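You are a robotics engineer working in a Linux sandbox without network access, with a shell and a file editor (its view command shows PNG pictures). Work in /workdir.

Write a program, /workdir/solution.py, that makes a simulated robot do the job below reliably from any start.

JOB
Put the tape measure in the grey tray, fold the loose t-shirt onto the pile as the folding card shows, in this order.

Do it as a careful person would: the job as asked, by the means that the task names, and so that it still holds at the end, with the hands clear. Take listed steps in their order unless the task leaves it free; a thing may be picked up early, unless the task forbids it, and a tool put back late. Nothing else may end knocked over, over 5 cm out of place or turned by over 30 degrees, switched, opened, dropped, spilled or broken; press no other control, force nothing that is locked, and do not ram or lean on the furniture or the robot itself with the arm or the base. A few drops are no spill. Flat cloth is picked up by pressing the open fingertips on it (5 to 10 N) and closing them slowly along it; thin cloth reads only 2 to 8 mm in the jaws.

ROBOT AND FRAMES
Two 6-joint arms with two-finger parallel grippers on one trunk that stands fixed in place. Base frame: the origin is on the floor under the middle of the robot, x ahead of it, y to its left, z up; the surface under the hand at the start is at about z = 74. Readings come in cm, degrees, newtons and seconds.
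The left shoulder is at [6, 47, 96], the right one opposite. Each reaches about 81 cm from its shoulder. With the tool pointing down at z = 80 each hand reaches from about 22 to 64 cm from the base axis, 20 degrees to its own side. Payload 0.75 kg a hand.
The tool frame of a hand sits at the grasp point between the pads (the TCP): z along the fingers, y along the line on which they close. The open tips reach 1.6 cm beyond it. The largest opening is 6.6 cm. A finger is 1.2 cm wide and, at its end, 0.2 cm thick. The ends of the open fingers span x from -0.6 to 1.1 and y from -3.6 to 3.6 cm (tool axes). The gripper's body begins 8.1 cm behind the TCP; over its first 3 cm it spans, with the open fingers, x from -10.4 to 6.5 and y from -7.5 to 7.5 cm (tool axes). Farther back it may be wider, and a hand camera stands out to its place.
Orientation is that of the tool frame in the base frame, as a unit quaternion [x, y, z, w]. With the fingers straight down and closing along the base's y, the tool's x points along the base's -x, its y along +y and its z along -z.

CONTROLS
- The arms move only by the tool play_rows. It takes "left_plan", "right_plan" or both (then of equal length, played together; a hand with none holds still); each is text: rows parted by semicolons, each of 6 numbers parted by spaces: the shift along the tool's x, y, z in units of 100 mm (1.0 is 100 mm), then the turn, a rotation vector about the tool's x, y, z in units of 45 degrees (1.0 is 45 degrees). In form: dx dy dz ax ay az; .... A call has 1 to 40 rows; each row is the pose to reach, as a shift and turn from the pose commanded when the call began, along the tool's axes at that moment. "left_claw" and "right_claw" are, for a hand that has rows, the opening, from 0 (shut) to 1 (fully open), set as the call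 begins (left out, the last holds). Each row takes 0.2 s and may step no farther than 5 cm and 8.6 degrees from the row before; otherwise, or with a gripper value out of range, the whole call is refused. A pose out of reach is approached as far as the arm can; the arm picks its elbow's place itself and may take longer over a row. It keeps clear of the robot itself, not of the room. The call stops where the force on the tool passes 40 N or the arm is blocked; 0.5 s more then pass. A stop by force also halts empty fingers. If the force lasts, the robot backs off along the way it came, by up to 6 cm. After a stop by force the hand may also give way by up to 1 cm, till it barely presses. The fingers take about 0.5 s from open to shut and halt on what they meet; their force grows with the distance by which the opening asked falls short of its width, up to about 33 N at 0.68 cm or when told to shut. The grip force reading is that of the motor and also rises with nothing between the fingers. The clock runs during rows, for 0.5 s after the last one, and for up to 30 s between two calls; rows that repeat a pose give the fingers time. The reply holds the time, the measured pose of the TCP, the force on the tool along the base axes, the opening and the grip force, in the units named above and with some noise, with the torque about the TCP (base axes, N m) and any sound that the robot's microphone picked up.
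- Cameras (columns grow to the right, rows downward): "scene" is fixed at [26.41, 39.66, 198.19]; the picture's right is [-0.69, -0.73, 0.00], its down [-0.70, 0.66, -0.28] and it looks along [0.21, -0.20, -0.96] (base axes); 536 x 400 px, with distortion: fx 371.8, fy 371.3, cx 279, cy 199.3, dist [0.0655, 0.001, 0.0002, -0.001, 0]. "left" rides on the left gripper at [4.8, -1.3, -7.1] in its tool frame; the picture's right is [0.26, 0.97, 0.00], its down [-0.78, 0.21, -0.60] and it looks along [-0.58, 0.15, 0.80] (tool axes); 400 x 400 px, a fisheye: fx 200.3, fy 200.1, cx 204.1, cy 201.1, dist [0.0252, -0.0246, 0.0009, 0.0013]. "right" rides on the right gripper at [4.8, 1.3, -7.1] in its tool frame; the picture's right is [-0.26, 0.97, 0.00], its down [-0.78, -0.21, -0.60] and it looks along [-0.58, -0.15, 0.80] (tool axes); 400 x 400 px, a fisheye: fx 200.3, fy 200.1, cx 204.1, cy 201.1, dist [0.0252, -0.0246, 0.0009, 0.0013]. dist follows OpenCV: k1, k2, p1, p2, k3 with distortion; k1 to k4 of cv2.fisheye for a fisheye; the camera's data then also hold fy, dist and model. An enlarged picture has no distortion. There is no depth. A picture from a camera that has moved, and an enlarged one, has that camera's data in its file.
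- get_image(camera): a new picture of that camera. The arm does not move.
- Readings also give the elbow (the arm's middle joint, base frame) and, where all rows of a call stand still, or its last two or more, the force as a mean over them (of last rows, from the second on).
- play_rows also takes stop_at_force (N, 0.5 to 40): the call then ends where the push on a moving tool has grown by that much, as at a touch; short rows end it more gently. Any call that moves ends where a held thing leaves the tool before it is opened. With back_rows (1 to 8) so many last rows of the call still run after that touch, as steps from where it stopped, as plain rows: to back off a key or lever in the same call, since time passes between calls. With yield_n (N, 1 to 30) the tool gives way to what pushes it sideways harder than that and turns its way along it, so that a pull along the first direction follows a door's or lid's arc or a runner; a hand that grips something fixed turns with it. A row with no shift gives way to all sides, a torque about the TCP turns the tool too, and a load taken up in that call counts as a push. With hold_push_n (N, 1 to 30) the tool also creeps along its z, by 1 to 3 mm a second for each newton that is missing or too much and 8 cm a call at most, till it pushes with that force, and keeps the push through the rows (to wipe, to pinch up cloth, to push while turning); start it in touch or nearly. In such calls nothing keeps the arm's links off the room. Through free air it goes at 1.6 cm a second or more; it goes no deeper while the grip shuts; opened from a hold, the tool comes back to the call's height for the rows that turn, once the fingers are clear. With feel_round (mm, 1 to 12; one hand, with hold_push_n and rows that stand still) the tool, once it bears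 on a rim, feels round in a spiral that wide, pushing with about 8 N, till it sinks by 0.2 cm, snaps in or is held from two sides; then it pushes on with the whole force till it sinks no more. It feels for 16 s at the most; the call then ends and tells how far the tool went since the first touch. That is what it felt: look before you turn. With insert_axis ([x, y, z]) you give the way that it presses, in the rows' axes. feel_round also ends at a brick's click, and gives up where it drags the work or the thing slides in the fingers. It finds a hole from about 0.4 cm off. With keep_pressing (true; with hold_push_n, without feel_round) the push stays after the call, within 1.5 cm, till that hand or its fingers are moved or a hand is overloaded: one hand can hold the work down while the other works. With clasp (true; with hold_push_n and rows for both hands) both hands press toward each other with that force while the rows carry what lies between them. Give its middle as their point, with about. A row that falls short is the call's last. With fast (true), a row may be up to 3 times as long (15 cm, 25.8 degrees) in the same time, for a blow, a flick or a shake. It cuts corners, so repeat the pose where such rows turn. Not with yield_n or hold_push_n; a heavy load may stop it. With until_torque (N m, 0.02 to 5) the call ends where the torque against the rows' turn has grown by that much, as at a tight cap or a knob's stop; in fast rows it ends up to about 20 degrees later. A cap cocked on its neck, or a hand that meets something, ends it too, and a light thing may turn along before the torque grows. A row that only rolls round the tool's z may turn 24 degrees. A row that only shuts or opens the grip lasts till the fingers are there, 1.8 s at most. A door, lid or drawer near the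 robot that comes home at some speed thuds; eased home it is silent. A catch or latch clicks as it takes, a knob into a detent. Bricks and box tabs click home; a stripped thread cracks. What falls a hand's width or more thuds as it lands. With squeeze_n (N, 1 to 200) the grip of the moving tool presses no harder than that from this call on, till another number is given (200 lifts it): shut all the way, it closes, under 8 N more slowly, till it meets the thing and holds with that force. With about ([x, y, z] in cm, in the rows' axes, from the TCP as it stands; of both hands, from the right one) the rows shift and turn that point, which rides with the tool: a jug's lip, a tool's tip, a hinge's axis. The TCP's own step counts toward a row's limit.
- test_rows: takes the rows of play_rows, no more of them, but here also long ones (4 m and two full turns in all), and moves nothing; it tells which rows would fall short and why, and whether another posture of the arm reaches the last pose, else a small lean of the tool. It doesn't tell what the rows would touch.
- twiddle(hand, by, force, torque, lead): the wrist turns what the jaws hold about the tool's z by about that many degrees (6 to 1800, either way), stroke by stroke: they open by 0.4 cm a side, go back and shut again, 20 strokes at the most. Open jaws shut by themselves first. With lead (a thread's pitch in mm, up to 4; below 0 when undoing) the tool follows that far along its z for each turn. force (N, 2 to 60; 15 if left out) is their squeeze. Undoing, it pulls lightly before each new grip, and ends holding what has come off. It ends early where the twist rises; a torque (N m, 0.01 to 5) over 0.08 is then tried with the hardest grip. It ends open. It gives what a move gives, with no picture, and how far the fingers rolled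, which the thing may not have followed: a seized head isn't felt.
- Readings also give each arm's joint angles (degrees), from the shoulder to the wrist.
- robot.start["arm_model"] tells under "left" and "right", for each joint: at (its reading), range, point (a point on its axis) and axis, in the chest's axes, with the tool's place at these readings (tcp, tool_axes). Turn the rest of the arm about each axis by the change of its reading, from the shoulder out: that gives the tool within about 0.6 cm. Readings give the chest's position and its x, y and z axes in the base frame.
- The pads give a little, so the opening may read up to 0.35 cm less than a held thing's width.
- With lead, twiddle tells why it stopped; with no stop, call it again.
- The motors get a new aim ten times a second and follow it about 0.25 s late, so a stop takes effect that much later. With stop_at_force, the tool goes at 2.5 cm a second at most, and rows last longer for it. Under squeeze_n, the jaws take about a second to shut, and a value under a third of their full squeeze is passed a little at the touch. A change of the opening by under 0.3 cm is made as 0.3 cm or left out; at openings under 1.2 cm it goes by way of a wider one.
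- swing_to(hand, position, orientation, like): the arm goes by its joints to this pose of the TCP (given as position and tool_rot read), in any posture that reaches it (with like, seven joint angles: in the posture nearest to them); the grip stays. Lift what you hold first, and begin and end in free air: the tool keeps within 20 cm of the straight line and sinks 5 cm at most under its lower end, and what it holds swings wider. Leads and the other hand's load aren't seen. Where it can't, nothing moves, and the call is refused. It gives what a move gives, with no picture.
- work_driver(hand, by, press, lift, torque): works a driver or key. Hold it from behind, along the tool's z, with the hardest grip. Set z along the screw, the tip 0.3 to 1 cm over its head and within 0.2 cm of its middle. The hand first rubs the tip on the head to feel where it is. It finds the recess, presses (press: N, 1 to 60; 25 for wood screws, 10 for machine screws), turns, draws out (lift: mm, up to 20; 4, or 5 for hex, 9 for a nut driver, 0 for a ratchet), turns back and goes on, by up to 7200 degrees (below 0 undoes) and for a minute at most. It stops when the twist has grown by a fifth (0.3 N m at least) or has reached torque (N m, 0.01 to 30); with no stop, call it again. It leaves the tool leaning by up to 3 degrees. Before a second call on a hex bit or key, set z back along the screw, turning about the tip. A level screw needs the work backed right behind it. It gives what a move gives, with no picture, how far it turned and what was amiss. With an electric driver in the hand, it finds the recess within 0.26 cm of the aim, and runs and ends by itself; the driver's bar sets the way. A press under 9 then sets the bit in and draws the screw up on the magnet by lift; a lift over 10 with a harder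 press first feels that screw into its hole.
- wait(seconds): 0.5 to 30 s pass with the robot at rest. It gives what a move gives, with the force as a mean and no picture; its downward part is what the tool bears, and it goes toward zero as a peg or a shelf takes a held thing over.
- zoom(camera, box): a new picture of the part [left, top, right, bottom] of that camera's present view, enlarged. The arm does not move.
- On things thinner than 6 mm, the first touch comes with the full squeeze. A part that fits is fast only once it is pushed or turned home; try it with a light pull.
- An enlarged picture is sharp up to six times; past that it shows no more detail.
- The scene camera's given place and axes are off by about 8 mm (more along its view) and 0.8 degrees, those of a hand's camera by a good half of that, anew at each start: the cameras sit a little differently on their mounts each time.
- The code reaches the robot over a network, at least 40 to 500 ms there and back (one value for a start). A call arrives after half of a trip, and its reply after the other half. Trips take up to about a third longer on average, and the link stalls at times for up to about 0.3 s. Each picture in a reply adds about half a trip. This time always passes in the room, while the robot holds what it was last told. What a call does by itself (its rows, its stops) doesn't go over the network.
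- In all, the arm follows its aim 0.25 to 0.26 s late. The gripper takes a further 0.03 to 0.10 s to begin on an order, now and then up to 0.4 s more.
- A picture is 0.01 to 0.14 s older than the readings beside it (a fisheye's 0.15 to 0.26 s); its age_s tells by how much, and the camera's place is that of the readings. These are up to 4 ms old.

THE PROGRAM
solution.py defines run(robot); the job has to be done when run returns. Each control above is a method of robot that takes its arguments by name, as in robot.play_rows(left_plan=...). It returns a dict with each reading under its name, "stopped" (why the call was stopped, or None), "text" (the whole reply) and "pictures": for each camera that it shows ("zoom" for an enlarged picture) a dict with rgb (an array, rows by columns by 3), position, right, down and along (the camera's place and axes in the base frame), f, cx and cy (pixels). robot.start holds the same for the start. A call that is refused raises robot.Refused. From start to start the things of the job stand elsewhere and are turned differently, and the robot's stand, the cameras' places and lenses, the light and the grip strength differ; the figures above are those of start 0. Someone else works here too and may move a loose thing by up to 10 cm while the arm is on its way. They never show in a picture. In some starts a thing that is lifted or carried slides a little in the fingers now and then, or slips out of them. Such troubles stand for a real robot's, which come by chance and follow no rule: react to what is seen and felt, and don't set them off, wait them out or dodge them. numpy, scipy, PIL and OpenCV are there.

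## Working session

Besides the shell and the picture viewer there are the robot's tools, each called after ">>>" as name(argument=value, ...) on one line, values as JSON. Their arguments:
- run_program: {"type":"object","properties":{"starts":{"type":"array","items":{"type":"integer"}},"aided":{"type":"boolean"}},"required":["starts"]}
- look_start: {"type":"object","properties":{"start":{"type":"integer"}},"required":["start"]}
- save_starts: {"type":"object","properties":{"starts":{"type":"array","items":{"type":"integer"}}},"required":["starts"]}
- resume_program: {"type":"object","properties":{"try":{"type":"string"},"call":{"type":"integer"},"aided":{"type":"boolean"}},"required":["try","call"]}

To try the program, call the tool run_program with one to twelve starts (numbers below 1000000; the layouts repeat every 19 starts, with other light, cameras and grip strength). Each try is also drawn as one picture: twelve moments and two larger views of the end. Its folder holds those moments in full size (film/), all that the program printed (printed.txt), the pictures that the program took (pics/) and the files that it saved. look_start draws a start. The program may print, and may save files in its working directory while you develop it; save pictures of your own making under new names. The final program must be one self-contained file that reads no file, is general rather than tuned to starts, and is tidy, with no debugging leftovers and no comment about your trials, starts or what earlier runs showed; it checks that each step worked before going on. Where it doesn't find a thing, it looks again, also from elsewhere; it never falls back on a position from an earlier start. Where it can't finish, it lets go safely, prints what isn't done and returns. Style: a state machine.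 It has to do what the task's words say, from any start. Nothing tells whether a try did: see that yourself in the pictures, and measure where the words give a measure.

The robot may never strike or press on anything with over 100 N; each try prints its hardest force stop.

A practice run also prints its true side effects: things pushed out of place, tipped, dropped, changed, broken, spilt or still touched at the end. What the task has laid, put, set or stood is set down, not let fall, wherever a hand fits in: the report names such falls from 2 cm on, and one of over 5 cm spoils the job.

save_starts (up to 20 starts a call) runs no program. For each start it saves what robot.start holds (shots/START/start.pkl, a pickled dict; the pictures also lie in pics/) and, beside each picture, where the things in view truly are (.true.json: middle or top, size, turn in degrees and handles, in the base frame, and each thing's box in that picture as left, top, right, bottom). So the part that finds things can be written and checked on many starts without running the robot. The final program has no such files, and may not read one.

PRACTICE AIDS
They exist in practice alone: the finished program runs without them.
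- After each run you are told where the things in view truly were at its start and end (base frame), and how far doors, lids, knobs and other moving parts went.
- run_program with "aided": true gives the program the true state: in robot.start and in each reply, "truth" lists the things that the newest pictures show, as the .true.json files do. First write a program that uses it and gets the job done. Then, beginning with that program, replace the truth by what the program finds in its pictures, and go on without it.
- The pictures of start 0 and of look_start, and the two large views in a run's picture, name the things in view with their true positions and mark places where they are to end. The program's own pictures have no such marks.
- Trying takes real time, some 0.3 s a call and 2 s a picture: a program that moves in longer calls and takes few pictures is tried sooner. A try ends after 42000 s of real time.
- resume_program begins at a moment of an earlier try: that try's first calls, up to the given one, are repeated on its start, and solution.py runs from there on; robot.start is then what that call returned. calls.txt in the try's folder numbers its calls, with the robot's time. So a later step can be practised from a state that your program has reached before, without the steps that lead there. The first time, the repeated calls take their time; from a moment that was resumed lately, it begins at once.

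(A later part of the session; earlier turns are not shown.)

```bash
cd /workdir; cat runs/009_start19/log.txt | cut -c1-220; for n in 22 23 27; do echo "--- $n"; cut -c1-200 runs/009_start$n/log.txt | tail -22; done
```

```text
== calibrate #0 t=0.0 real=0
  error [ 0.4 -0.5 -0.1 -0.6 -0.  -0.3] offset {l:[ 0.6 -0.4  0. ] r:[-0.6  0.5  0. ]}
== take_tape #17 t=24.0 real=51
  tape [ 28.8 -18.9] centre=[29.2,-17.6,74.9] tray [ 40.1 -32. ] 121 centre=[40.9,-30.4,75.0] yaw=-58.0
  #23 near [ 29.5 -18.5  74. ] [ 28.8 -18.9  74. ] | l [49.8 62.3 94.7] F[3 1 0] w0.0 | r [ 28.8 -18.7  76.8] F[1 1 4] w6.55
== put_tape #25 t=36.0 real=74
  #27 carried | l [49.8 62.3 94.8] F[ 3  1 -1] w0.0 | r [ 40.1 -31.5  78.5] F[-3 -1  1] w4.86
  ! #29 play_rows stopped in row 3 (right hand): the force on the tool changed by as much as was asked; the commanded pose now lies on the row's line, as far along as the tool got stopped in row 3 (right hand): the force
  #29 lowered 74.8 | l [49.7 62.3 94.9] F[-3 -1 -2] w0.0 | r [ 40.4 -32.   75.4] F[0 0 0] w4.86
== take_tape #31 t=45.8 real=95
  tape [ 40.2 -34.5] centre=[40.6,-33.1,75.3] tray [ 40.  -32.1] 121 centre=[40.8,-30.4,75.0] yaw=-58.0
== spread_face_down #33 t=47.7 real=100
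  shirt [25.4  5. ] 6.0 pile [40.6 45.7] centre=[41.7,47.0,77.1] yaw=-89.0 centre=[41.6,47.4,75.0] yaw=-91.0 lane 8.5
  #39 pinched | l [65.1 19.2 77.8] F[-14   6   0] w0.0 | r [24.7 15.2 78.2] F[-2 -6  1] w0.0
  #40 raised | l [64.7 19.5 79.8] F[10 -5 -4] w0.0 | r [24.5 14.8 80.2] F[ 3  9 -4] w0.0
     q [-28.  65.  31.   9.  72. -36.] [ 70.  66.  28.   7.  75. 153.]
  #41 hanging | l [ 21.4  27.6 118.2] F[ 3 -3  4] w0.0 | r [ 21.5 -14.4 118.5] F[2 4 3] w0.0
  #42 laid | l [62.8 27.3 79.8] F[-14   4   1] w0.0 | r [ 62.4 -13.6  79.8] F[-13  -5   2] w0.0
     q [ -19.   65.   30.    0.   86. -109.] [20. 66. 35. 36. 66. 10.]
== fold_near_side #44 t=69.9 real=141
  #50 pinched {l:[35.1 22.9] r:[ 0.5 14.6]} | l [31.2 21.  78.2] F[1 0 2] w0.0 | r [ 39.4 -13.7  78.1] F[ 1 -1  2] w0.0
  #51 raised | l [31.6 21.  82.1] F[ 4 -3 -2] w0.0 | r [ 39.7 -13.8  81.5] F[ 6  3 -3] w0.0
     q [ -33.    7.  144. -103.   22.   42.] [ 29.  27. 110.  61.  40. -18.]
  #52 folded | l [58.3 20.9 80. ] F[-10   2   2] w0.0 | r [ 50.3 -13.7  80.6] F[-7 -3  2] w0.0
     q [ -13.   50.   69.  -46.   61. -164.] [ 23.  41.  84.  52.  49. 164.]
== swing_strip #54 t=88.1 real=176
  #59 pressed | l [58.8 14.8 79.4] F[-4  2  1] w4.99 | r [49.7 -4.3 79.4] F[2 1 2] w4.99
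  #60 slid | l [35.1  4.8 79.1] F[-5  8  2] w4.99 | r [54.  -4.3 78.8] F[5 4 0] w4.99
== swing_strip #61 t=104.4 real=205
== fold_hem #62 t=106.9 real=210
  #66 pressed | l [60.9  9.9 79.3] F[-6  2  3] w2.99 | r [ 61.1 -10.   79.6] F[2 0 3] w2.99
  #67 slid | l [62.1  5.8 79.1] F[-11   6   3] w2.99 | r [62.  -5.7 79.1] F[-12  -6   4] w2.99
  #68 scooped {l:-9.4 r:9.4} | l [62.2  5.8 79.1] F[-11   6   4] w0.0 | r [62.2 -5.7 79.2] F[0 1 1] w0.0
  #69 raised | l [61.9  6.9 79.8] F[12 -6 -6] w0.0 | r [61.8 -6.8 79.7] F[13  7 -5] w0.0
     q [-27.  58.  54. -46.  42. -19.] [26. 61. 50. 45. 43. 21.]
  #70 up | l [ 67.6   7.1 100.6] F[ 5 -2 -3] w0.0 | r [ 67.5  -6.9 100.4] F[ 2  0 -4] w0.0
  #71 folded | l [51.5  6.8 82.8] F[1 0 2] w0.0 | r [51.7 -6.6 83.1] F[0 0 2] w0.0
     q [-26.  49.  71. -60.  58. 168.] [  26.   51.   66.   58.   60. -167.]
== fetch_pile #73 t=124.9 real=244
  #78 pressed | l [40.7 45.6 82.4] F[1 0 2] w6.6 | r [ 49.5 -62.5  96.2] F[ 8 -4  0] w1.79
  #79 slid | l [32.8  4.5 82. ] F[-4  7  0] w6.6 | r [ 49.4 -62.5  96.2] F[ 7 -2  1] w1.79
== fetch_pile #80 t=141.3 real=268
== stack #81 t=143.8 real=271
  #85 pressed | l [49.6 10.  79.8] F[-3  2  3] w5.51 | r [ 49.6 -10.   79.8] F[-5 -2  3] w5.51
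  #86 slid | l [49.2  6.  79.7] F[-7  4  2] w5.51 | r [49.3 -6.  79.7] F[-7 -4  2] w5.51
  #87 scooped {l:-9.8 r:9.8} | l [49.3  6.  79.6] F[-4  3  2] w0.0 | r [49.4 -6.  79.7] F[-7 -3  3] w0.0
  #88 raised | l [49.3  6.8 81.3] F[ 8 -4 -5] w0.0 | r [49.3 -6.9 81.3] F[ 9  5 -5] w0.0
     q [-29.  44.  84. -66.  47.  16.] [ 28.  45.  80.  64.  49. -14.]
  #89 hanging | l [ 52.4   7.2 103.4] F[ 4 -1 -4] w0.0 | r [ 52.3  -7.1 103.5] F[ 3  2 -3] w0.0
  #90 over | l [ 22.4  10.9 104.3] F[ 5 -4  0] w0.0 | r [ 22.4  -3.  104.2] F[5 5 0] w0.0
     q [-46. -20. 136. -83.  39. -77.] [ 55.  -7. 123.  85.  31.  78.]
  #91 laid | l [40.3 10.8 84.1] F[-5  2  3] w0.0 | r [40.5 -3.  84.2] F[-6 -3  3] w0.0
     q [ -26.   32.  115.  -97.   56. -124.] [ 34.  38. 102.  99.  49. 133.]
== return_pile #93 t=165.9 real=304
  #98 pressed | l [33.   3.9 86.4] F[ 1 -1  3] w6.6 | r [ 33.3 -46.8  96.3] F[5 1 0] w3.2
  #99 slid | l [40.2 45.5 85.8] F[-5  0 -2] w6.6 | r [ 33.2 -46.8  96.3] F[4 0 0] w3.2
== return_pile #100 t=182.5 real=333
end 184.0 336
--- 22
== calibrate #0 t=0.0 real=0
  error [ 0.2  0.4  0.1 -0.4 -0.3  0.5] offset {l:[0.3 0.8 0. ] r:[-0.3 -0.9  0. ]}
== take_tape #20 t=29.8 real=61
~~~~~^^
  File "solution.py", line 608, in run
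    state = self.enter(state)
  File "solution.py", line 1045, in enter
    nxt = state()
  File "solution.py", line 718, in take_tape
    self.see_tape_and_tray()
    ~~~~~~~~~~~~~~~~~~~~~~^^
  File "solution.py", line 1052, in see_tape_and_tray
    super().see_tape_and_tray(); log('  tape', self.tape[:2], self.true('tape measure'), 'tray', self.tray.origin[:2], round(self.tray.heading), self.true('grey tray'))
    ~~~~~~~~~~~~~~~~~~~~~~~~~^^
  File "solution.py", line 714, in see_tape_and_tray
    self.tape, self.tray = self.eye.find("the tape measure or the tray", finder, area(22, 62, -42, -2))
                           ~~~~~~~~~~~~~^^^^^^^^^^^^^^^^^^^^^^^^^^^^^^^^^^^^^^^^^^^^^^^^^^^^^^^^^^^^^^^
  File "solution.py", line 527, in find
    raise GiveUp(f"{what} was not found")
<run_path>.GiveUp: the tape measure or the tray was not found

end 39.1 81
--- 23
  tape [ 36.2 -19.5] centre=[36.2,-20.1,74.9] tray [ 47.4 -25.2] 111 centre=[47.7,-25.5,75.0] yaw=-70.0
  #48 near [ 36.5 -20.6  74. ] [ 36.2 -19.5  74. ] | l [26.6 83.3 96.1] F[10 -4  0] w0.0 | r [ 36.3 -19.4  76.9] F[0 1 3] w6.58
== take_tape #50 t=71.6 real=139
  ! #51 play_rows stopped in row 11 (left hand): the arm was blocked (hand on something outside); the commanded pose is now the measured one stops so far: 1 | stopped in row 11 (left hand): the arm wa
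  ! #53 play_rows None stops so far: 1
  ! #55 play_rows None stops so far: 1
  tape [ 36.1 -19.5] centre=[36.2,-20.1,74.9] tray [ 47.4 -25.2] 111 centre=[47.7,-25.5,75.0] yaw=-70.0
  ! #57 play_rows None stops so far: 1
  ! #58 play_rows None stops so far: 1
  ! #59 play_rows None stops so far: 1
  #60 near [ 36.5 -20.6  74. ] [ 36.1 -19.5  74. ] | l [27.  83.3 95.6] F[10 -5  0] w0.0 | r [ 36.2 -19.4  76.8] F[0 1 3] w6.58
  ! #61 play_rows None stops so far: 1
  ! #62 play_rows None stops so far: 1
Traceback (most recent call last):
  File "solution.py", line 1065, in run
    try: job.run()
         ~~~~~~~^^
  File "solution.py", line 607, in run
    raise GiveUp(f"{state.__name__} keeps failing")
<run_path>.GiveUp: take_tape keeps failing

end 86.7 169
--- 27
  #23 near [ 38.5 -13.7  74. ] [ 36.6 -12.9  74. ] | l [47.7 62.9 94.8] F[4 0 0] w0.0 | r [ 36.8 -12.9  76.8] F[1 0 3] w6.6
== take_tape #25 t=41.5 real=81
  tape [ 36.6 -12.9] centre=[37.8,-13.8,74.9] tray [ 36.4 -27.3] 69 centre=[38.1,-28.0,75.0] yaw=-111.0
  #31 near [ 38.8 -13.5  74. ] [ 36.6 -12.9  74. ] | l [47.7 62.9 94.9] F[3 1 0] w0.0 | r [ 36.7 -13.   76.8] F[1 1 2] w6.6
== take_tape #33 t=53.4 real=104
  tape [ 36.6 -12.9] centre=[37.8,-13.8,74.9] tray [ 36.4 -27.3] 69 centre=[38.1,-28.0,75.0] yaw=-111.0
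  #39 near [ 38.6 -13.6  74. ] [ 36.6 -12.9  74. ] | l [47.7 62.8 95. ] F[ 2  1 -1] w0.0 | r [ 36.6 -12.9  76.7] F[1 1 3] w6.6
== take_tape #41 t=65.1 real=128
  tape [ 36.6 -12.9] centre=[37.8,-13.8,74.9] tray [ 36.4 -27.3] 68 centre=[38.1,-28.0,75.0] yaw=-111.0
  #47 near [ 38.5 -13.7  74. ] [ 36.6 -12.9  74. ] | l [47.7 62.8 95.1] F[1 0 0] w0.0 | r [ 36.7 -12.9  76.8] F[2 0 2] w6.6
== take_tape #49 t=76.9 real=150
  tape [ 36.6 -12.9] centre=[37.8,-13.8,74.9] tray [ 36.4 -27.3] 69 centre=[38.1,-28.0,75.0] yaw=-111.0
  #55 near [ 38.5 -13.6  74. ] [ 36.6 -12.9  74. ] | l [47.7 62.8 95.1] F[ 1  0 -1] w0.0 | r [ 36.6 -13.1  76.7] F[ 0 -2  3] w6.6
Traceback (most recent call last):
  File "solution.py", line 1065, in run
    try: job.run()
         ~~~~~~~^^
  File "solution.py", line 607, in run
    raise GiveUp(f"{state.__name__} keeps failing")
<run_path>.GiveUp: take_tape keeps failing

end 89.0 174
```

```bash
cd /workdir; for n in 20 21 24 25 26 28 29 30; do echo "--- $n"; grep -E '^  (error|tape|shirt|!)|near|lowered|Error|GiveUp' runs/009_start$n/log.txt | grep -v fold_near | sed -e 's/| l.*| r/| r/' | cut -c1-210; done
```

```text
--- 20
  error [0.  0.5 0.1 0.7 0.  0.5] offset {l:[-0.4 -0.4  0. ] r:[0.4 0.3 0. ]}
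  tape [ 36.2 -21.4] centre=[36.0,-22.0,74.9] tray [ 45.8 -24.2] 90 centre=[45.8,-24.9,75.0] yaw=-93.0
  #20 near [ 36.4 -22.   74. ] [ 36.2 -21.4  74. ] | r [ 36.1 -21.2  76.7] F[1 1 2] w6.59
  #26 lowered 74.8 | r [ 45.8 -24.4  74.8] F[-3 -2  4] w4.84
  tape [ 45.9 -24.6] centre=[45.6,-25.0,75.3] tray [ 45.8 -24.2] 90 centre=[45.8,-24.9,75.0] yaw=-93.0
  shirt [26.1  7.3] 6.1 pile [39.1 48.6] centre=[39.8,47.8,77.1] yaw=-81.0 centre=[39.8,48.7,75.0] yaw=-83.0 lane 8.5
--- 21
  error [-0.  -0.4  0.1 -0.1 -0.4 -0. ] offset {l:[-0.1 -0.1  0. ] r:[0.1 0.2 0. ]}
  tape [ 35.4 -24.5] centre=[35.6,-25.0,74.9] tray [ 46.6 -25.9] 112 centre=[47.1,-25.8,75.0] yaw=-68.0
  #20 near [ 35.8 -24.8  74. ] [ 35.4 -24.5  74. ] | r [ 35.6 -24.7  76.8] F[1 0 2] w6.58
  #26 lowered 74.8 | r [ 46.9 -25.8  75.2] F[0 0 2] w4.84
  tape [ 47.1 -25.4] centre=[47.1,-26.1,75.3] tray [ 46.6 -25.9] 112 centre=[47.1,-25.8,75.0] yaw=-68.0
  shirt [25.4  6.5] 6.1 pile [38.9 45.8] centre=[39.8,45.4,77.1] yaw=-93.0 centre=[39.7,45.4,75.0] yaw=-96.0 lane 8.5
--- 24
  error [ 0.2  0.  -0.2 -0.1 -0.2 -0. ] offset {l:[ 0.3 -0.3  0. ] r:[-0.3  0.2  0. ]}
  tape [ 39.  -13.6] centre=[37.9,-13.0,74.9] tray [ 49.2 -26.5] 78 centre=[48.1,-25.9,75.0] yaw=-102.0
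  #20 near [ 37.8 -13.2  74. ] [ 39.  -13.6  74. ] | r [ 39.3 -13.7  76.8] F[1 2 3] w6.58
  ! #24 play_rows stopped in row 1 (right hand): the held thing left the tool; the commanded pose is now the measured one stopped in row 1 (right hand): the held thing left the tool; the commanded pose is now t
  tape [ 38.5 -13.6] centre=[37.4,-13.0,74.9] tray [ 49.2 -26.5] 78 centre=[48.1,-25.9,75.0] yaw=-102.0
  #32 near [ 37.2 -13.4  74. ] [ 38.5 -13.6  74. ] | r [ 38.5 -13.6  76.8] F[-2 -1  3] w6.58
  #38 lowered 75.1 | r [ 49.6 -26.4  75.4] F[-1  1  3] w4.68
  tape [ 50.4 -27.4] centre=[48.9,-26.3,75.3] tray [ 49.2 -26.5] 78 centre=[48.1,-25.9,75.0] yaw=-102.0
  shirt [27.   6.1] 6.3 pile [42.1 49.5] centre=[42.2,49.8,77.1] yaw=-75.0 centre=[42.0,50.7,75.0] yaw=-78.0 lane 8.5
  ! #45 play_rows stopped in row 2 (left hand): the force on the tool passed its limit at 51 N (the readings are from after the stop); the commanded pose is now the measured one stops so far: 1, the hardest at 
  ! #46 swing_to None stops so far: 1, the hardest at 51 N
  ! #47 swing_to None stops so far: 1, the hardest at 51 N
  ! #48 play_rows None stops so far: 1, the hardest at 51 N
  ! #49 play_rows None stops so far: 1, the hardest at 51 N
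  ! #50 play_rows None stops so far: 1, the hardest at 51 N
  ! #51 play_rows None stops so far: 1, the hardest at 51 N
  ! #52 play_rows None stops so far: 1, the hardest at 51 N
  ! #53 play_rows None stops so far: 1, the hardest at 51 N
  ! #54 play_rows None stops so far: 1, the hardest at 51 N
  ! #55 play_rows None stops so far: 1, the hardest at 51 N
  ! #56 play_rows None stops so far: 1, the hardest at 51 N
  ! #57 play_rows None stops so far: 1, the hardest at 51 N
  ! #58 play_rows None stops so far: 1, the hardest at 51 N
  ! #59 play_rows None stops so far: 1, the hardest at 51 N
  ! #60 play_rows None stops so far: 1, the hardest at 51 N
  ! #61 play_rows None stops so far: 1, the hardest at 51 N
  ! #62 play_rows None stops so far: 1, the hardest at 51 N
  ! #63 play_rows None stops so far: 1, the hardest at 51 N
  ! #64 play_rows None stops so far: 1, the hardest at 51 N
  ! #65 play_rows None stops so far: 1, the hardest at 51 N
  ! #66 play_rows None stops so far: 1, the hardest at 51 N
  ! #67 play_rows None stops so far: 1, the hardest at 51 N
  ! #68 play_rows None stops so far: 1, the hardest at 51 N
  ! #69 play_rows None stops so far: 1, the hardest at 51 N
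  ! #70 play_rows None stops so far: 1, the hardest at 51 N
  ! #71 play_rows None stops so far: 1, the hardest at 51 N
  ! #72 play_rows None stops so far: 1, the hardest at 51 N
  ! #73 play_rows None stops so far: 1, the hardest at 51 N
  ! #74 play_rows None stops so far: 1, the hardest at 51 N
  ! #75 play_rows None stops so far: 1, the hardest at 51 N
  ! #76 play_rows None stops so far: 1, the hardest at 51 N
  ! #77 play_rows None stops so far: 1, the hardest at 51 N
  ! #78 play_rows None stops so far: 1, the hardest at 51 N
  ! #79 play_rows None stops so far: 1, the hardest at 51 N
  ! #80 play_rows None stops so far: 1, the hardest at 51 N
  ! #81 play_rows None stops so far: 1, the hardest at 51 N
  ! #82 play_rows None stops so far: 1, the hardest at 51 N
  ! #83 play_rows None stops so far: 1, the hardest at 51 N
  ! #84 play_rows None stops so far: 1, the hardest at 51 N
  ! #85 play_rows None stops so far: 1, the hardest at 51 N
  ! #86 play_rows None stops so far: 1, the hardest at 51 N
  ! #87 play_rows None stops so far: 1, the hardest at 51 N
  ! #88 play_rows None stops so far: 1, the hardest at 51 N
  ! #89 play_rows None stops so far: 1, the hardest at 51 N
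  ! #90 play_rows None stops so far: 1, the hardest at 51 N
  ! #91 play_rows None stops so far: 1, the hardest at 51 N
  ! #92 play_rows None stops so far: 1, the hardest at 51 N
  ! #93 play_rows None stops so far: 1, the hardest at 51 N
  ! #94 play_rows None stops so far: 1, the hardest at 51 N
  ! #95 play_rows None stops so far: 1, the hardest at 51 N
  ! #96 play_rows None stops so far: 1, the hardest at 51 N
  ! #97 play_rows None stops so far: 1, the hardest at 51 N
  ! #98 play_rows None stops so far: 1, the hardest at 51 N
  ! #99 play_rows None stops so far: 1, the hardest at 51 N
  ! #100 play_rows None stops so far: 1, the hardest at 51 N
  ! #101 play_rows None stops so far: 1, the hardest at 51 N
  ! #102 play_rows None stops so far: 1, the hardest at 51 N
  ! #103 play_rows None stops so far: 1, the hardest at 51 N
  ! #104 play_rows None stops so far: 1, the hardest at 51 N
  ! #105 play_rows None stops so far: 1, the hardest at 51 N
  ! #106 play_rows None stops so far: 1, the hardest at 51 N
  ! #107 play_rows None stops so far: 1, the hardest at 51 N
  ! #108 play_rows None stops so far: 1, the hardest at 51 N
  ! #109 play_rows None stops so far: 1, the hardest at 51 N
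  ! #110 play_rows None stops so far: 1, the hardest at 51 N
  ! #111 play_rows None stops so far: 1, the hardest at 51 N
  ! #112 play_rows None stops so far: 1, the hardest at 51 N
  ! #113 play_rows None stops so far: 1, the hardest at 51 N
--- 25
  error [ 0.5  0.5 -0.2 -0.1 -0.3 -0.2] offset {l:[0.2 0.8 0. ] r:[-0.3 -0.9  0. ]}
  tape [ 33. -14.] centre=[33.6,-13.8,74.9] tray [ 41.2 -29.8] 80 
  #20 near [ 33.5 -14.   74. ] [ 33. -14.  74.] | r [ 33.  -14.1  76.9] F[1 1 2] w6.56
  ! #24 play_rows stopped in row 4 (right hand): the held thing left the tool; the commanded pose is now the measured one stopped in row 4 (right hand): the held thing left the tool; the commanded pose is now t
  tape [ 32.9 -14.4] centre=[33.4,-14.2,74.9] tray [ 41.2 -29.8] 80 
  #32 near [ 33.4 -14.2  74. ] [ 32.9 -14.4  74. ] | r [ 32.8 -14.3  76.6] F[2 1 2] w6.56
  #38 lowered 74.9 | r [ 41.3 -29.7  75. ] F[2 1 2] w4.83
  tape [ 41.7 -28.9] centre=[41.9,-29.1,75.3] tray [ 41.2 -29.8] 80 
  shirt [25.   6.1] 6.6 pile [46.7 49.2] centre=[49.1,49.7,77.1] yaw=-69.0 centre=[48.9,50.0,75.0] yaw=-71.0 lane 8.5
--- 26
  error [ 0.3  0.3 -0.2  0.3  0.2 -0.7] offset {l:[0.1 0.2 0. ] r:[-0.1 -0.3  0. ]}
  tape [ 33.7 -13.9] centre=[34.0,-14.2,74.9] tray [ 35.2 -26.7] 68 centre=[36.0,-26.8,75.0] yaw=-112.0
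  #20 near [ 34.2 -14.5  74. ] [ 33.7 -13.9  74. ] | r [ 33.5 -14.2  76.5] F[-3 -3  2] w6.58
  #26 lowered 75.2 | r [ 34.9 -26.8  75.1] F[-3 -2  4] w4.86
  tape [ 35.1 -26.5] centre=[35.4,-27.0,75.3] tray [ 35.2 -26.7] 68 centre=[36.0,-26.8,75.0] yaw=-112.0
  shirt [25.4  6.5] 6.1 pile [39.6 46.4] centre=[40.6,46.1,77.1] yaw=-98.0 centre=[40.4,45.8,75.0] yaw=-100.0 lane 8.5
--- 28
  error [ 0.7  0.8 -0.5  0.7 -0.1 -0.1] offset {l:[-0.   0.4  0. ] r:[-0.1 -0.5  0. ]}
  tape [ 37.4 -13.4] centre=[38.1,-13.7,74.9] tray [ 35.1 -27.4] 113 centre=[36.2,-27.4,75.0] yaw=-67.0
  #20 near [ 38.1 -13.4  74. ] [ 37.4 -13.4  74. ] | r [ 37.6 -13.5  76.8] F[2 1 3] w6.59
  #26 lowered 74.9 | r [ 35.  -27.6  74.9] F[-5 -3  9] w4.86
  tape [ 34.2 -27. ] centre=[34.9,-27.4,75.3] tray [ 35.1 -27.4] 113 centre=[36.2,-27.4,75.0] yaw=-67.0
  shirt [25.1  7. ] 5.6 pile [40.  46.9] centre=[41.4,46.1,77.1] yaw=-89.0 centre=[41.2,46.4,75.0] yaw=-91.0 lane 8.5
--- 29
  error [-0.1  0.4 -0.7 -0.5  1.1  0.2] offset {l:[1.  0.7 0. ] r:[-1.  -0.7  0. ]}
  tape [ 36.8 -16.6] centre=[37.9,-15.7,74.9] tray [ 37.7 -28.5] 74 centre=[39.1,-27.3,75.0] yaw=-106.0
  #20 near [ 38.  -16.2  74. ] [ 36.8 -16.6  74. ] | r [ 36.9 -16.9  76.9] F[-5 -5  3] w6.6
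  #26 lowered 75.0 | r [ 37.9 -28.6  75.2] F[-2 -2  6] w4.84
  tape [ 38.1 -28.6] centre=[39.0,-27.7,75.3] tray [ 37.7 -28.5] 75 centre=[39.1,-27.3,75.0] yaw=-106.0
  shirt [24.3  5.5] 6.5 pile [37.6 46.3] centre=[40.1,47.0,77.1] yaw=-104.0 centre=[39.9,47.1,75.0] yaw=-106.0 lane 8.5
--- 30
  error [-0.1  0.3 -0.1  0.4  0.   0.1] offset {l:[-0.5  0.1  0. ] r:[ 0.6 -0.2  0. ]}
  tape [ 32.4 -16.5] centre=[32.3,-16.9,74.9] tray [ 33.6 -28.7] 103 
  #23 near [ 32.  -17.2  74. ] [ 32.4 -16.5  74. ] | r [ 32.3 -16.6  76.7] F[-1 -2  3] w6.58
  #29 lowered 75.0 | r [ 33.7 -28.7  75.1] F[-2 -1  4] w4.82
  tape [ 33.3 -28.5] centre=[32.9,-28.8,75.3] tray [ 33.6 -28.7] 102 
  shirt [26.3  7.4] 6.1 pile [41.7 51.4] centre=[42.1,49.2,77.1] yaw=-84.0 centre=[42.2,49.9,75.0] yaw=-87.0 lane 8.5
  ! #35 play_rows None left hand out of reach, approached as far as the arm can: row 13 (row 13: joint 2 at its end (1 is at the shoulder); short by 3.1 cm and 1.0 degrees)
```

```bash
cd /workdir; ls; wc -l src/*.py dev/*.py; cat src/a_base.py src/b_arms.py
```

```text
dev
pics
runs
shots
solution.py
src
start0
  128 src/a_base.py
  170 src/b_arms.py
  281 src/c_vision.py
  432 src/d_job.py
    3 src/e_run.py
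   15 dev/cal1.py
   47 dev/cal2.py
   49 dev/fake.py
    7 dev/ghost.py
   56 dev/hooks.py
   13 dev/lg.py
  173 dev/lib0.py
  124 dev/lib1.py
   16 dev/mont.py
   15 dev/tv.py
   15 dev/tvis.py
   14 dev/v_fake.py
   17 dev/v_ghost.py
 1575 total
"""Put the tape measure in the tray, then fold the loose t-shirt onto the pile.

The shirt is folded as the card shows: face down, sides and sleeves in, hem up
to the collar, turned over onto the pile. The last step takes both hands, so the
pile is slid to where both reach it and is put back in its place afterwards.

Lengths are in cm and angles in degrees, in the robot's base frame.
"""
import cv2
import numpy as np
from scipy import ndimage
from scipy.optimize import least_squares
from scipy.spatial.transform import Rotation

HANDS = ("left", "right")
SIDE = {"left": 1, "right": -1}
UP = np.array([0.0, 0.0, 1.0])
TABLE = 74.0

# The arms: link lengths, the fingertips in the tool frame, the largest opening.
UPPER_ARM, ELBOW_OFFSET = np.hypot(30, 6), np.degrees(np.arctan2(6, 30))
FOREARM, HAND = 30.0, 20.0
TIP = np.array([0.0, 0.0, 1.6])
OPEN = 6.6
ROLL_RANGE = 167

# The things. The shirt's half outline runs from the hem's corner to the neck,
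# as (distance from the hem, distance from the middle line).
TAPE_WIDTH, TAPE_HEIGHT = 5.0, 1.8
TRAY_SIZE, TRAY_HEIGHT, TRAY_FLOOR = (11.0, 9.0), 2.0, 0.4
PILE_LENGTH, PILE_WIDTH, PILE_HEIGHT = 22.9, 18.9, 4.2
HEM_CORNER, CUFF_TOP, SHOULDER = (0.0, 16.65), (34.2, 25.5), (41.2, 14.4)
COLLAR = [(44.0, 6.6), (45.3, 5.4), (43.9, 2.8), (43.5, 0.0)]
SHIRT_HALF = [HEM_CORNER, (26.4, 16.6), (24.9, 20.3), CUFF_TOP, SHOULDER] + COLLAR
SHIRT_LENGTH = 43.5


class GiveUp(Exception):
    """The job cannot be carried on."""


# ---------------------------------------------------------------- geometry

def vec(*numbers):
    return np.array(numbers, float)


def at(point, z):
    return vec(point[0], point[1], z)


def toward(heading):
    return vec(np.cos(np.radians(heading)), np.sin(np.radians(heading)), 0)


def heading_of(direction):
    return np.degrees(np.arctan2(direction[1], direction[0]))


def wrap(angle):
    return (angle + 180) % 360 - 180


def turn(axis, angle):
    return Rotation.from_euler(axis, angle, degrees=True)


def pointing(heading, slope=0, roll=0):
    """Tool rotation: fingers tipped from straight down toward heading, then rolled."""
    return turn("z", heading) * turn("y", 180 - slope) * turn("z", roll)


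class Frame:
    """A place and heading on the table; s runs along the heading, t to its left."""

    def __init__(self, origin, heading):
        self.origin = at(origin, TABLE)
        self.heading = heading
        self.axes = np.array([toward(heading), toward(heading + 90)])

    def point(self, s, t, height=0.0):
        return self.origin + vec(s, t) @ self.axes + UP * height

    def polygon(self, corners):
        return (self.origin + np.asarray(corners) @ self.axes)[:, :2]

    def local(self, points):
        return (np.asarray(points)[..., :2] - self.origin[:2]) @ self.axes[:, :2].T


def mirrored(half):
    return [(s, -t) for s, t in half[::-1]]


def shoulder_line(t):
    """Distance from the hem to the shirt's top edge, t from the middle line."""
    return np.interp(abs(t), [COLLAR[0][1], SHOULDER[1], CUFF_TOP[1]],
                     [COLLAR[0][0], SHOULDER[0], CUFF_TOP[0]])


def folded_half(at_hem, at_top):
    """Half outline of the shirt with that side folded in."""
    return [(0.0, at_hem), (shoulder_line(at_top), at_top)] + COLLAR


def rectangle(length, width, chamfer=1.0):
    s, t = length / 2, width / 2
    half = [(-s, t - chamfer), (chamfer - s, t), (s - chamfer, t), (s, t - chamfer)]
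    return half + mirrored(half)


def distance_to_outline(points, polygon):
    sides = np.roll(polygon, -1, 0) - polygon
    offsets = points[:, None] - polygon
    share = np.clip((offsets * sides).sum(2) / ((sides ** 2).sum(1) + 1e-9), 0, 1)
    return np.linalg.norm(offsets - share[..., None] * sides, axis=2).min(1)


def fit_outline(points, shape, frame, sizes=()):
    """Fit shape(*sizes), lying in a frame, to edge points: frame, sizes, misfit."""
    def errors(x):
        return distance_to_outline(points, Frame(x[:2], x[2]).polygon(shape(*x[3:])))

    x = np.r_[frame.origin[:2], frame.heading, sizes]
    for scale in (1.5, 0.4):
        x = least_squares(errors, x, loss="cauchy", f_scale=scale, max_nfev=60).x
    return Frame(x[:2], x[2]), x[3:], np.percentile(errors(x), 90)


# -------------------------------------------------------------------- arms

class Arms:
    """Moves the hands. A pose is (fingertip position, tool rotation)."""

    def __init__(self, robot):
        self.robot = robot
        self.state = robot.start
        chest = np.array(robot.start["chest position"], float)
        self.shoulder = {h: chest + robot.start["arm_model"][h]["point"][1] for h in HANDS}
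        self.offset = {h: np.zeros(3) for h in HANDS}  # true minus read fingertips

    def call(self, name, **arguments):
        reply = getattr(self.robot, name)(**arguments)
        if "left_position" in reply:
            self.state = reply
        return reply

    def rotation(self, hand):
        return Rotation.from_quat(self.state[hand + "_tool_rot"])

    def tip(self, hand):
        return (np.array(self.state[hand + "_position"], float)
                + self.rotation(hand).apply(TIP) + self.offset[hand])

    def opening(self, hand):
        return self.state[hand + "_gripper_width"]

    def joints(self, hand):
        """Waist, shoulder, elbow and wrist angles, with the same signs for both arms."""
        q, sign = self.state[hand + "_joint angles"], -SIDE[hand]
        return vec(sign * q[0], q[1], q[3], sign * q[4], q[5], sign * q[6])

    def links(self, hand, q):
        """Shoulder, elbow, wrist and fingertips at joint angles q, and the tool rotation."""
        waist = turn("z", q[0])
        forearm = waist * turn("y", q[1] + q[2])
        tool = forearm * turn("ZYZ", q[3:])
        shoulder = self.shoulder[hand] + self.offset[hand]
        elbow = shoulder + (waist * turn("y", q[1] + ELBOW_OFFSET)).apply(UP * UPPER_ARM)
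        wrist = elbow + forearm.apply(UP * FOREARM)
        return np.array([shoulder, elbow, wrist, wrist + tool.apply(UP * HAND + TIP)]), tool

    def solve(self, hand, tip, tool):
        """Joint angles for a pose, or None if it is not within easy reach."""
        wrist = tip - tool.apply(UP * HAND + TIP) - self.shoulder[hand] - self.offset[hand]
        span = np.linalg.norm(wrist)
        cos_bend = (span ** 2 - UPPER_ARM ** 2 - FOREARM ** 2) / (2 * UPPER_ARM * FOREARM)
        if not -0.96 < cos_bend < 0.97:
            return None
        bend = np.degrees(np.arccos(cos_bend))
        rise = np.arccos((UPPER_ARM ** 2 + span ** 2 - FOREARM ** 2) / (2 * UPPER_ARM * span))
        upper = np.degrees(np.arctan2(np.hypot(*wrist[:2]), wrist[2]) - rise)
        forearm = turn("z", heading_of(wrist)) * turn("y", upper + bend)
        q = np.r_[heading_of(wrist), upper - ELBOW_OFFSET, bend + ELBOW_OFFSET,
                  (forearm.inv() * tool).as_euler("ZYZ", degrees=True)]
        return q if q[1] < 67.5 and q[4] < 123.5 else None

    def reaching(self, hand, tip, tool, axis=None):
        """The pose, with the tool leant outward (about axis, if given) as far as it must."""
        fingers, outward = tool.apply(UP), tip - self.shoulder[hand]
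        if axis is None:
            axis = np.cross(fingers, outward)
        axis = axis / np.linalg.norm(axis) * np.sign(np.cross(axis, fingers) @ outward)
        for angle in range(90):
            leant = Rotation.from_rotvec(axis * angle, degrees=True) * tool
            if self.solve(hand, tip, leant) is not None:
                return tip, leant
        raise GiveUp(f"the {hand} hand cannot reach {np.round(tip)}")

    def level(self, hand, tip, closing):
        """A pose with both fingertips equally high, closing along that heading."""
        return self.reaching(hand, tip, pointing(closing - 90), toward(closing))

    def first_roll(self, hand, tip, heading, slope, sense):
        """The roll, fingers one above the other, that leaves room for half a turn in that sense."""
        angle = self.solve(hand, *self.reaching(hand, tip, pointing(heading, slope, 90)))[5]
        return 90 if -ROLL_RANGE < sense * angle <= 180 - ROLL_RANGE else -90

    def rolled(self, hand, stations):
        """Poses for stations (tip, heading, slope, roll), rolled only as far as the wrist goes."""
        q, poses = self.joints(hand), []
        angle, last = q[5], q[5] + (180 if q[4] < 0 else 0)
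        for tip, *direction in stations:
            tip, tool = self.reaching(hand, tip, pointing(*direction))
            solved = self.solve(hand, tip, tool)[5]
            angle, last = angle + wrap(solved - last), solved
            poses.append((tip, tool * turn("z", np.clip(angle, -ROLL_RANGE, ROLL_RANGE) - angle)))
        return poses

    def play(self, ways, step=4.0, swing=8.4, opening=None, **options):
        """Take the hands through their lists of poses, together and in straight lines."""
        start = {h: (self.tip(h), self.rotation(h)) for h in ways}
        rows = {h: [start[h]] for h in ways}
        for goals in zip(*ways.values()):
            legs = {h: (rows[h][-1], tip, (rows[h][-1][1].inv() * tool).as_rotvec())
                    for h, (tip, tool) in zip(ways, goals)}
            count = int(max(max(np.linalg.norm(tip - begin[0]) / step,
                                np.degrees(np.linalg.norm(rotvec)) / swing)
                            for begin, tip, rotvec in legs.values())) + 1
            for h, ((tip0, tool0), tip, rotvec) in legs.items():
                rows[h] += [(tip0 + (tip - tip0) * u, tool0 * Rotation.from_rotvec(rotvec * u))
                            for u in np.arange(1, count + 1) / count]
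        if opening is not None:
            options.update({h + "_claw": opening / OPEN for h in ways})
        for first in range(0, len(next(iter(rows.values()))) - 1, 40):
            plans = {h + "_plan": "; ".join(self.row(r[first], pose) for pose in r[first + 1:first + 41])
                     for h, r in rows.items()}
            if self.call("play_rows", **plans, **options)["stopped"]:
                return False
        return True

    @staticmethod
    def row(start, pose):
        (tip0, tool0), (tip, tool) = start, pose
        shift = tool0.inv().apply(tip - tool.apply(TIP) - tip0 + tool0.apply(TIP)) / 10
        rotation = (tool0.inv() * tool).as_rotvec(degrees=True) / 45
        return " ".join(f"{x:.4f}" for x in (*shift, *rotation))

    def move(self, ways, **options):
        """As play, but leaning the tools where a pose is out of reach."""
        return self.play({h: [self.reaching(h, *pose) for pose in way] for h, way in ways.items()},
                         **options)

    def shift(self, shifts, **options):
        return self.move({h: [(self.tip(h) + d, self.rotation(h))] for h, d in shifts.items()},
                         **options)

    def stay(self, hands, rows=1, **options):
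        return self.play({h: [(self.tip(h), self.rotation(h))] * rows for h in hands}, **options)

    def downward(self, hands):
        """Straight down in the tools' axes, for pressing on the table."""
        return [float(x) for x in np.mean([self.rotation(h).inv().apply(-UP) for h in hands], 0)]

    def travel(self, goals, **options):
        """Go through free air by the joints, so that no wrist winds up on the way."""
        goals = {h: self.reaching(h, *pose) for h, pose in goals.items()}
        first = {h: self.joints(h) for h in goals}
        last = {h: self.solve(h, *pose) for h, pose in goals.items()}
        count = 2 + int(max(np.max(abs(last[h] - first[h]) / [10, 10, 12, 16, 14, 16]) for h in goals))
        ways = {h: [] for h in goals}
        for h in goals:
            for u in np.arange(1, count + 1) / count:
                points, tool = self.links(h, first[h] + (last[h] - first[h]) * u)
                floor = self.tip(h)[2] * (1 - u) + goals[h][0][2] * u
                ways[h].append((at(points[3], max(points[3][2], floor)), tool))
        self.play(ways, step=14, swing=25, fast=True, **options)
        for h, (tip, tool) in goals.items():
            if abs(self.joints(h) - last[h]).max() > 25:
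                self.swing(h, tip + UP * 4, tool, last[h])

    def swing(self, hand, tip, tool, q):
        sign = -SIDE[hand]
        like = sign * q[0], q[1], 0, q[2], sign * q[3], q[4], sign * q[5]
        self.call("swing_to", hand=hand, like=[float(x) for x in like],
                  position=(tip - tool.apply(TIP) - self.offset[hand]).tolist(),
                  orientation=tool.as_quat().tolist())

    def sight_gap(self, hand, q, eye, points):
        """By how much the lines of sight from eye to points miss the arm at angles q."""
        shoulder, elbow, wrist, tip = self.links(hand, q)[0]
        centres = np.vstack([np.linspace(shoulder, elbow, 6), np.linspace(elbow, wrist, 6),
                             np.linspace(wrist, tip, 6)[1:4]])
        radii = np.r_[[6.0] * 12, 7.0, 9.0, 8.5]
        rays = (points - eye) / np.linalg.norm(points - eye, axis=1)[:, None]
        gaps = np.linalg.norm(np.cross(rays[:, None], centres - eye), axis=2) - radii
        return gaps.min(1)
```

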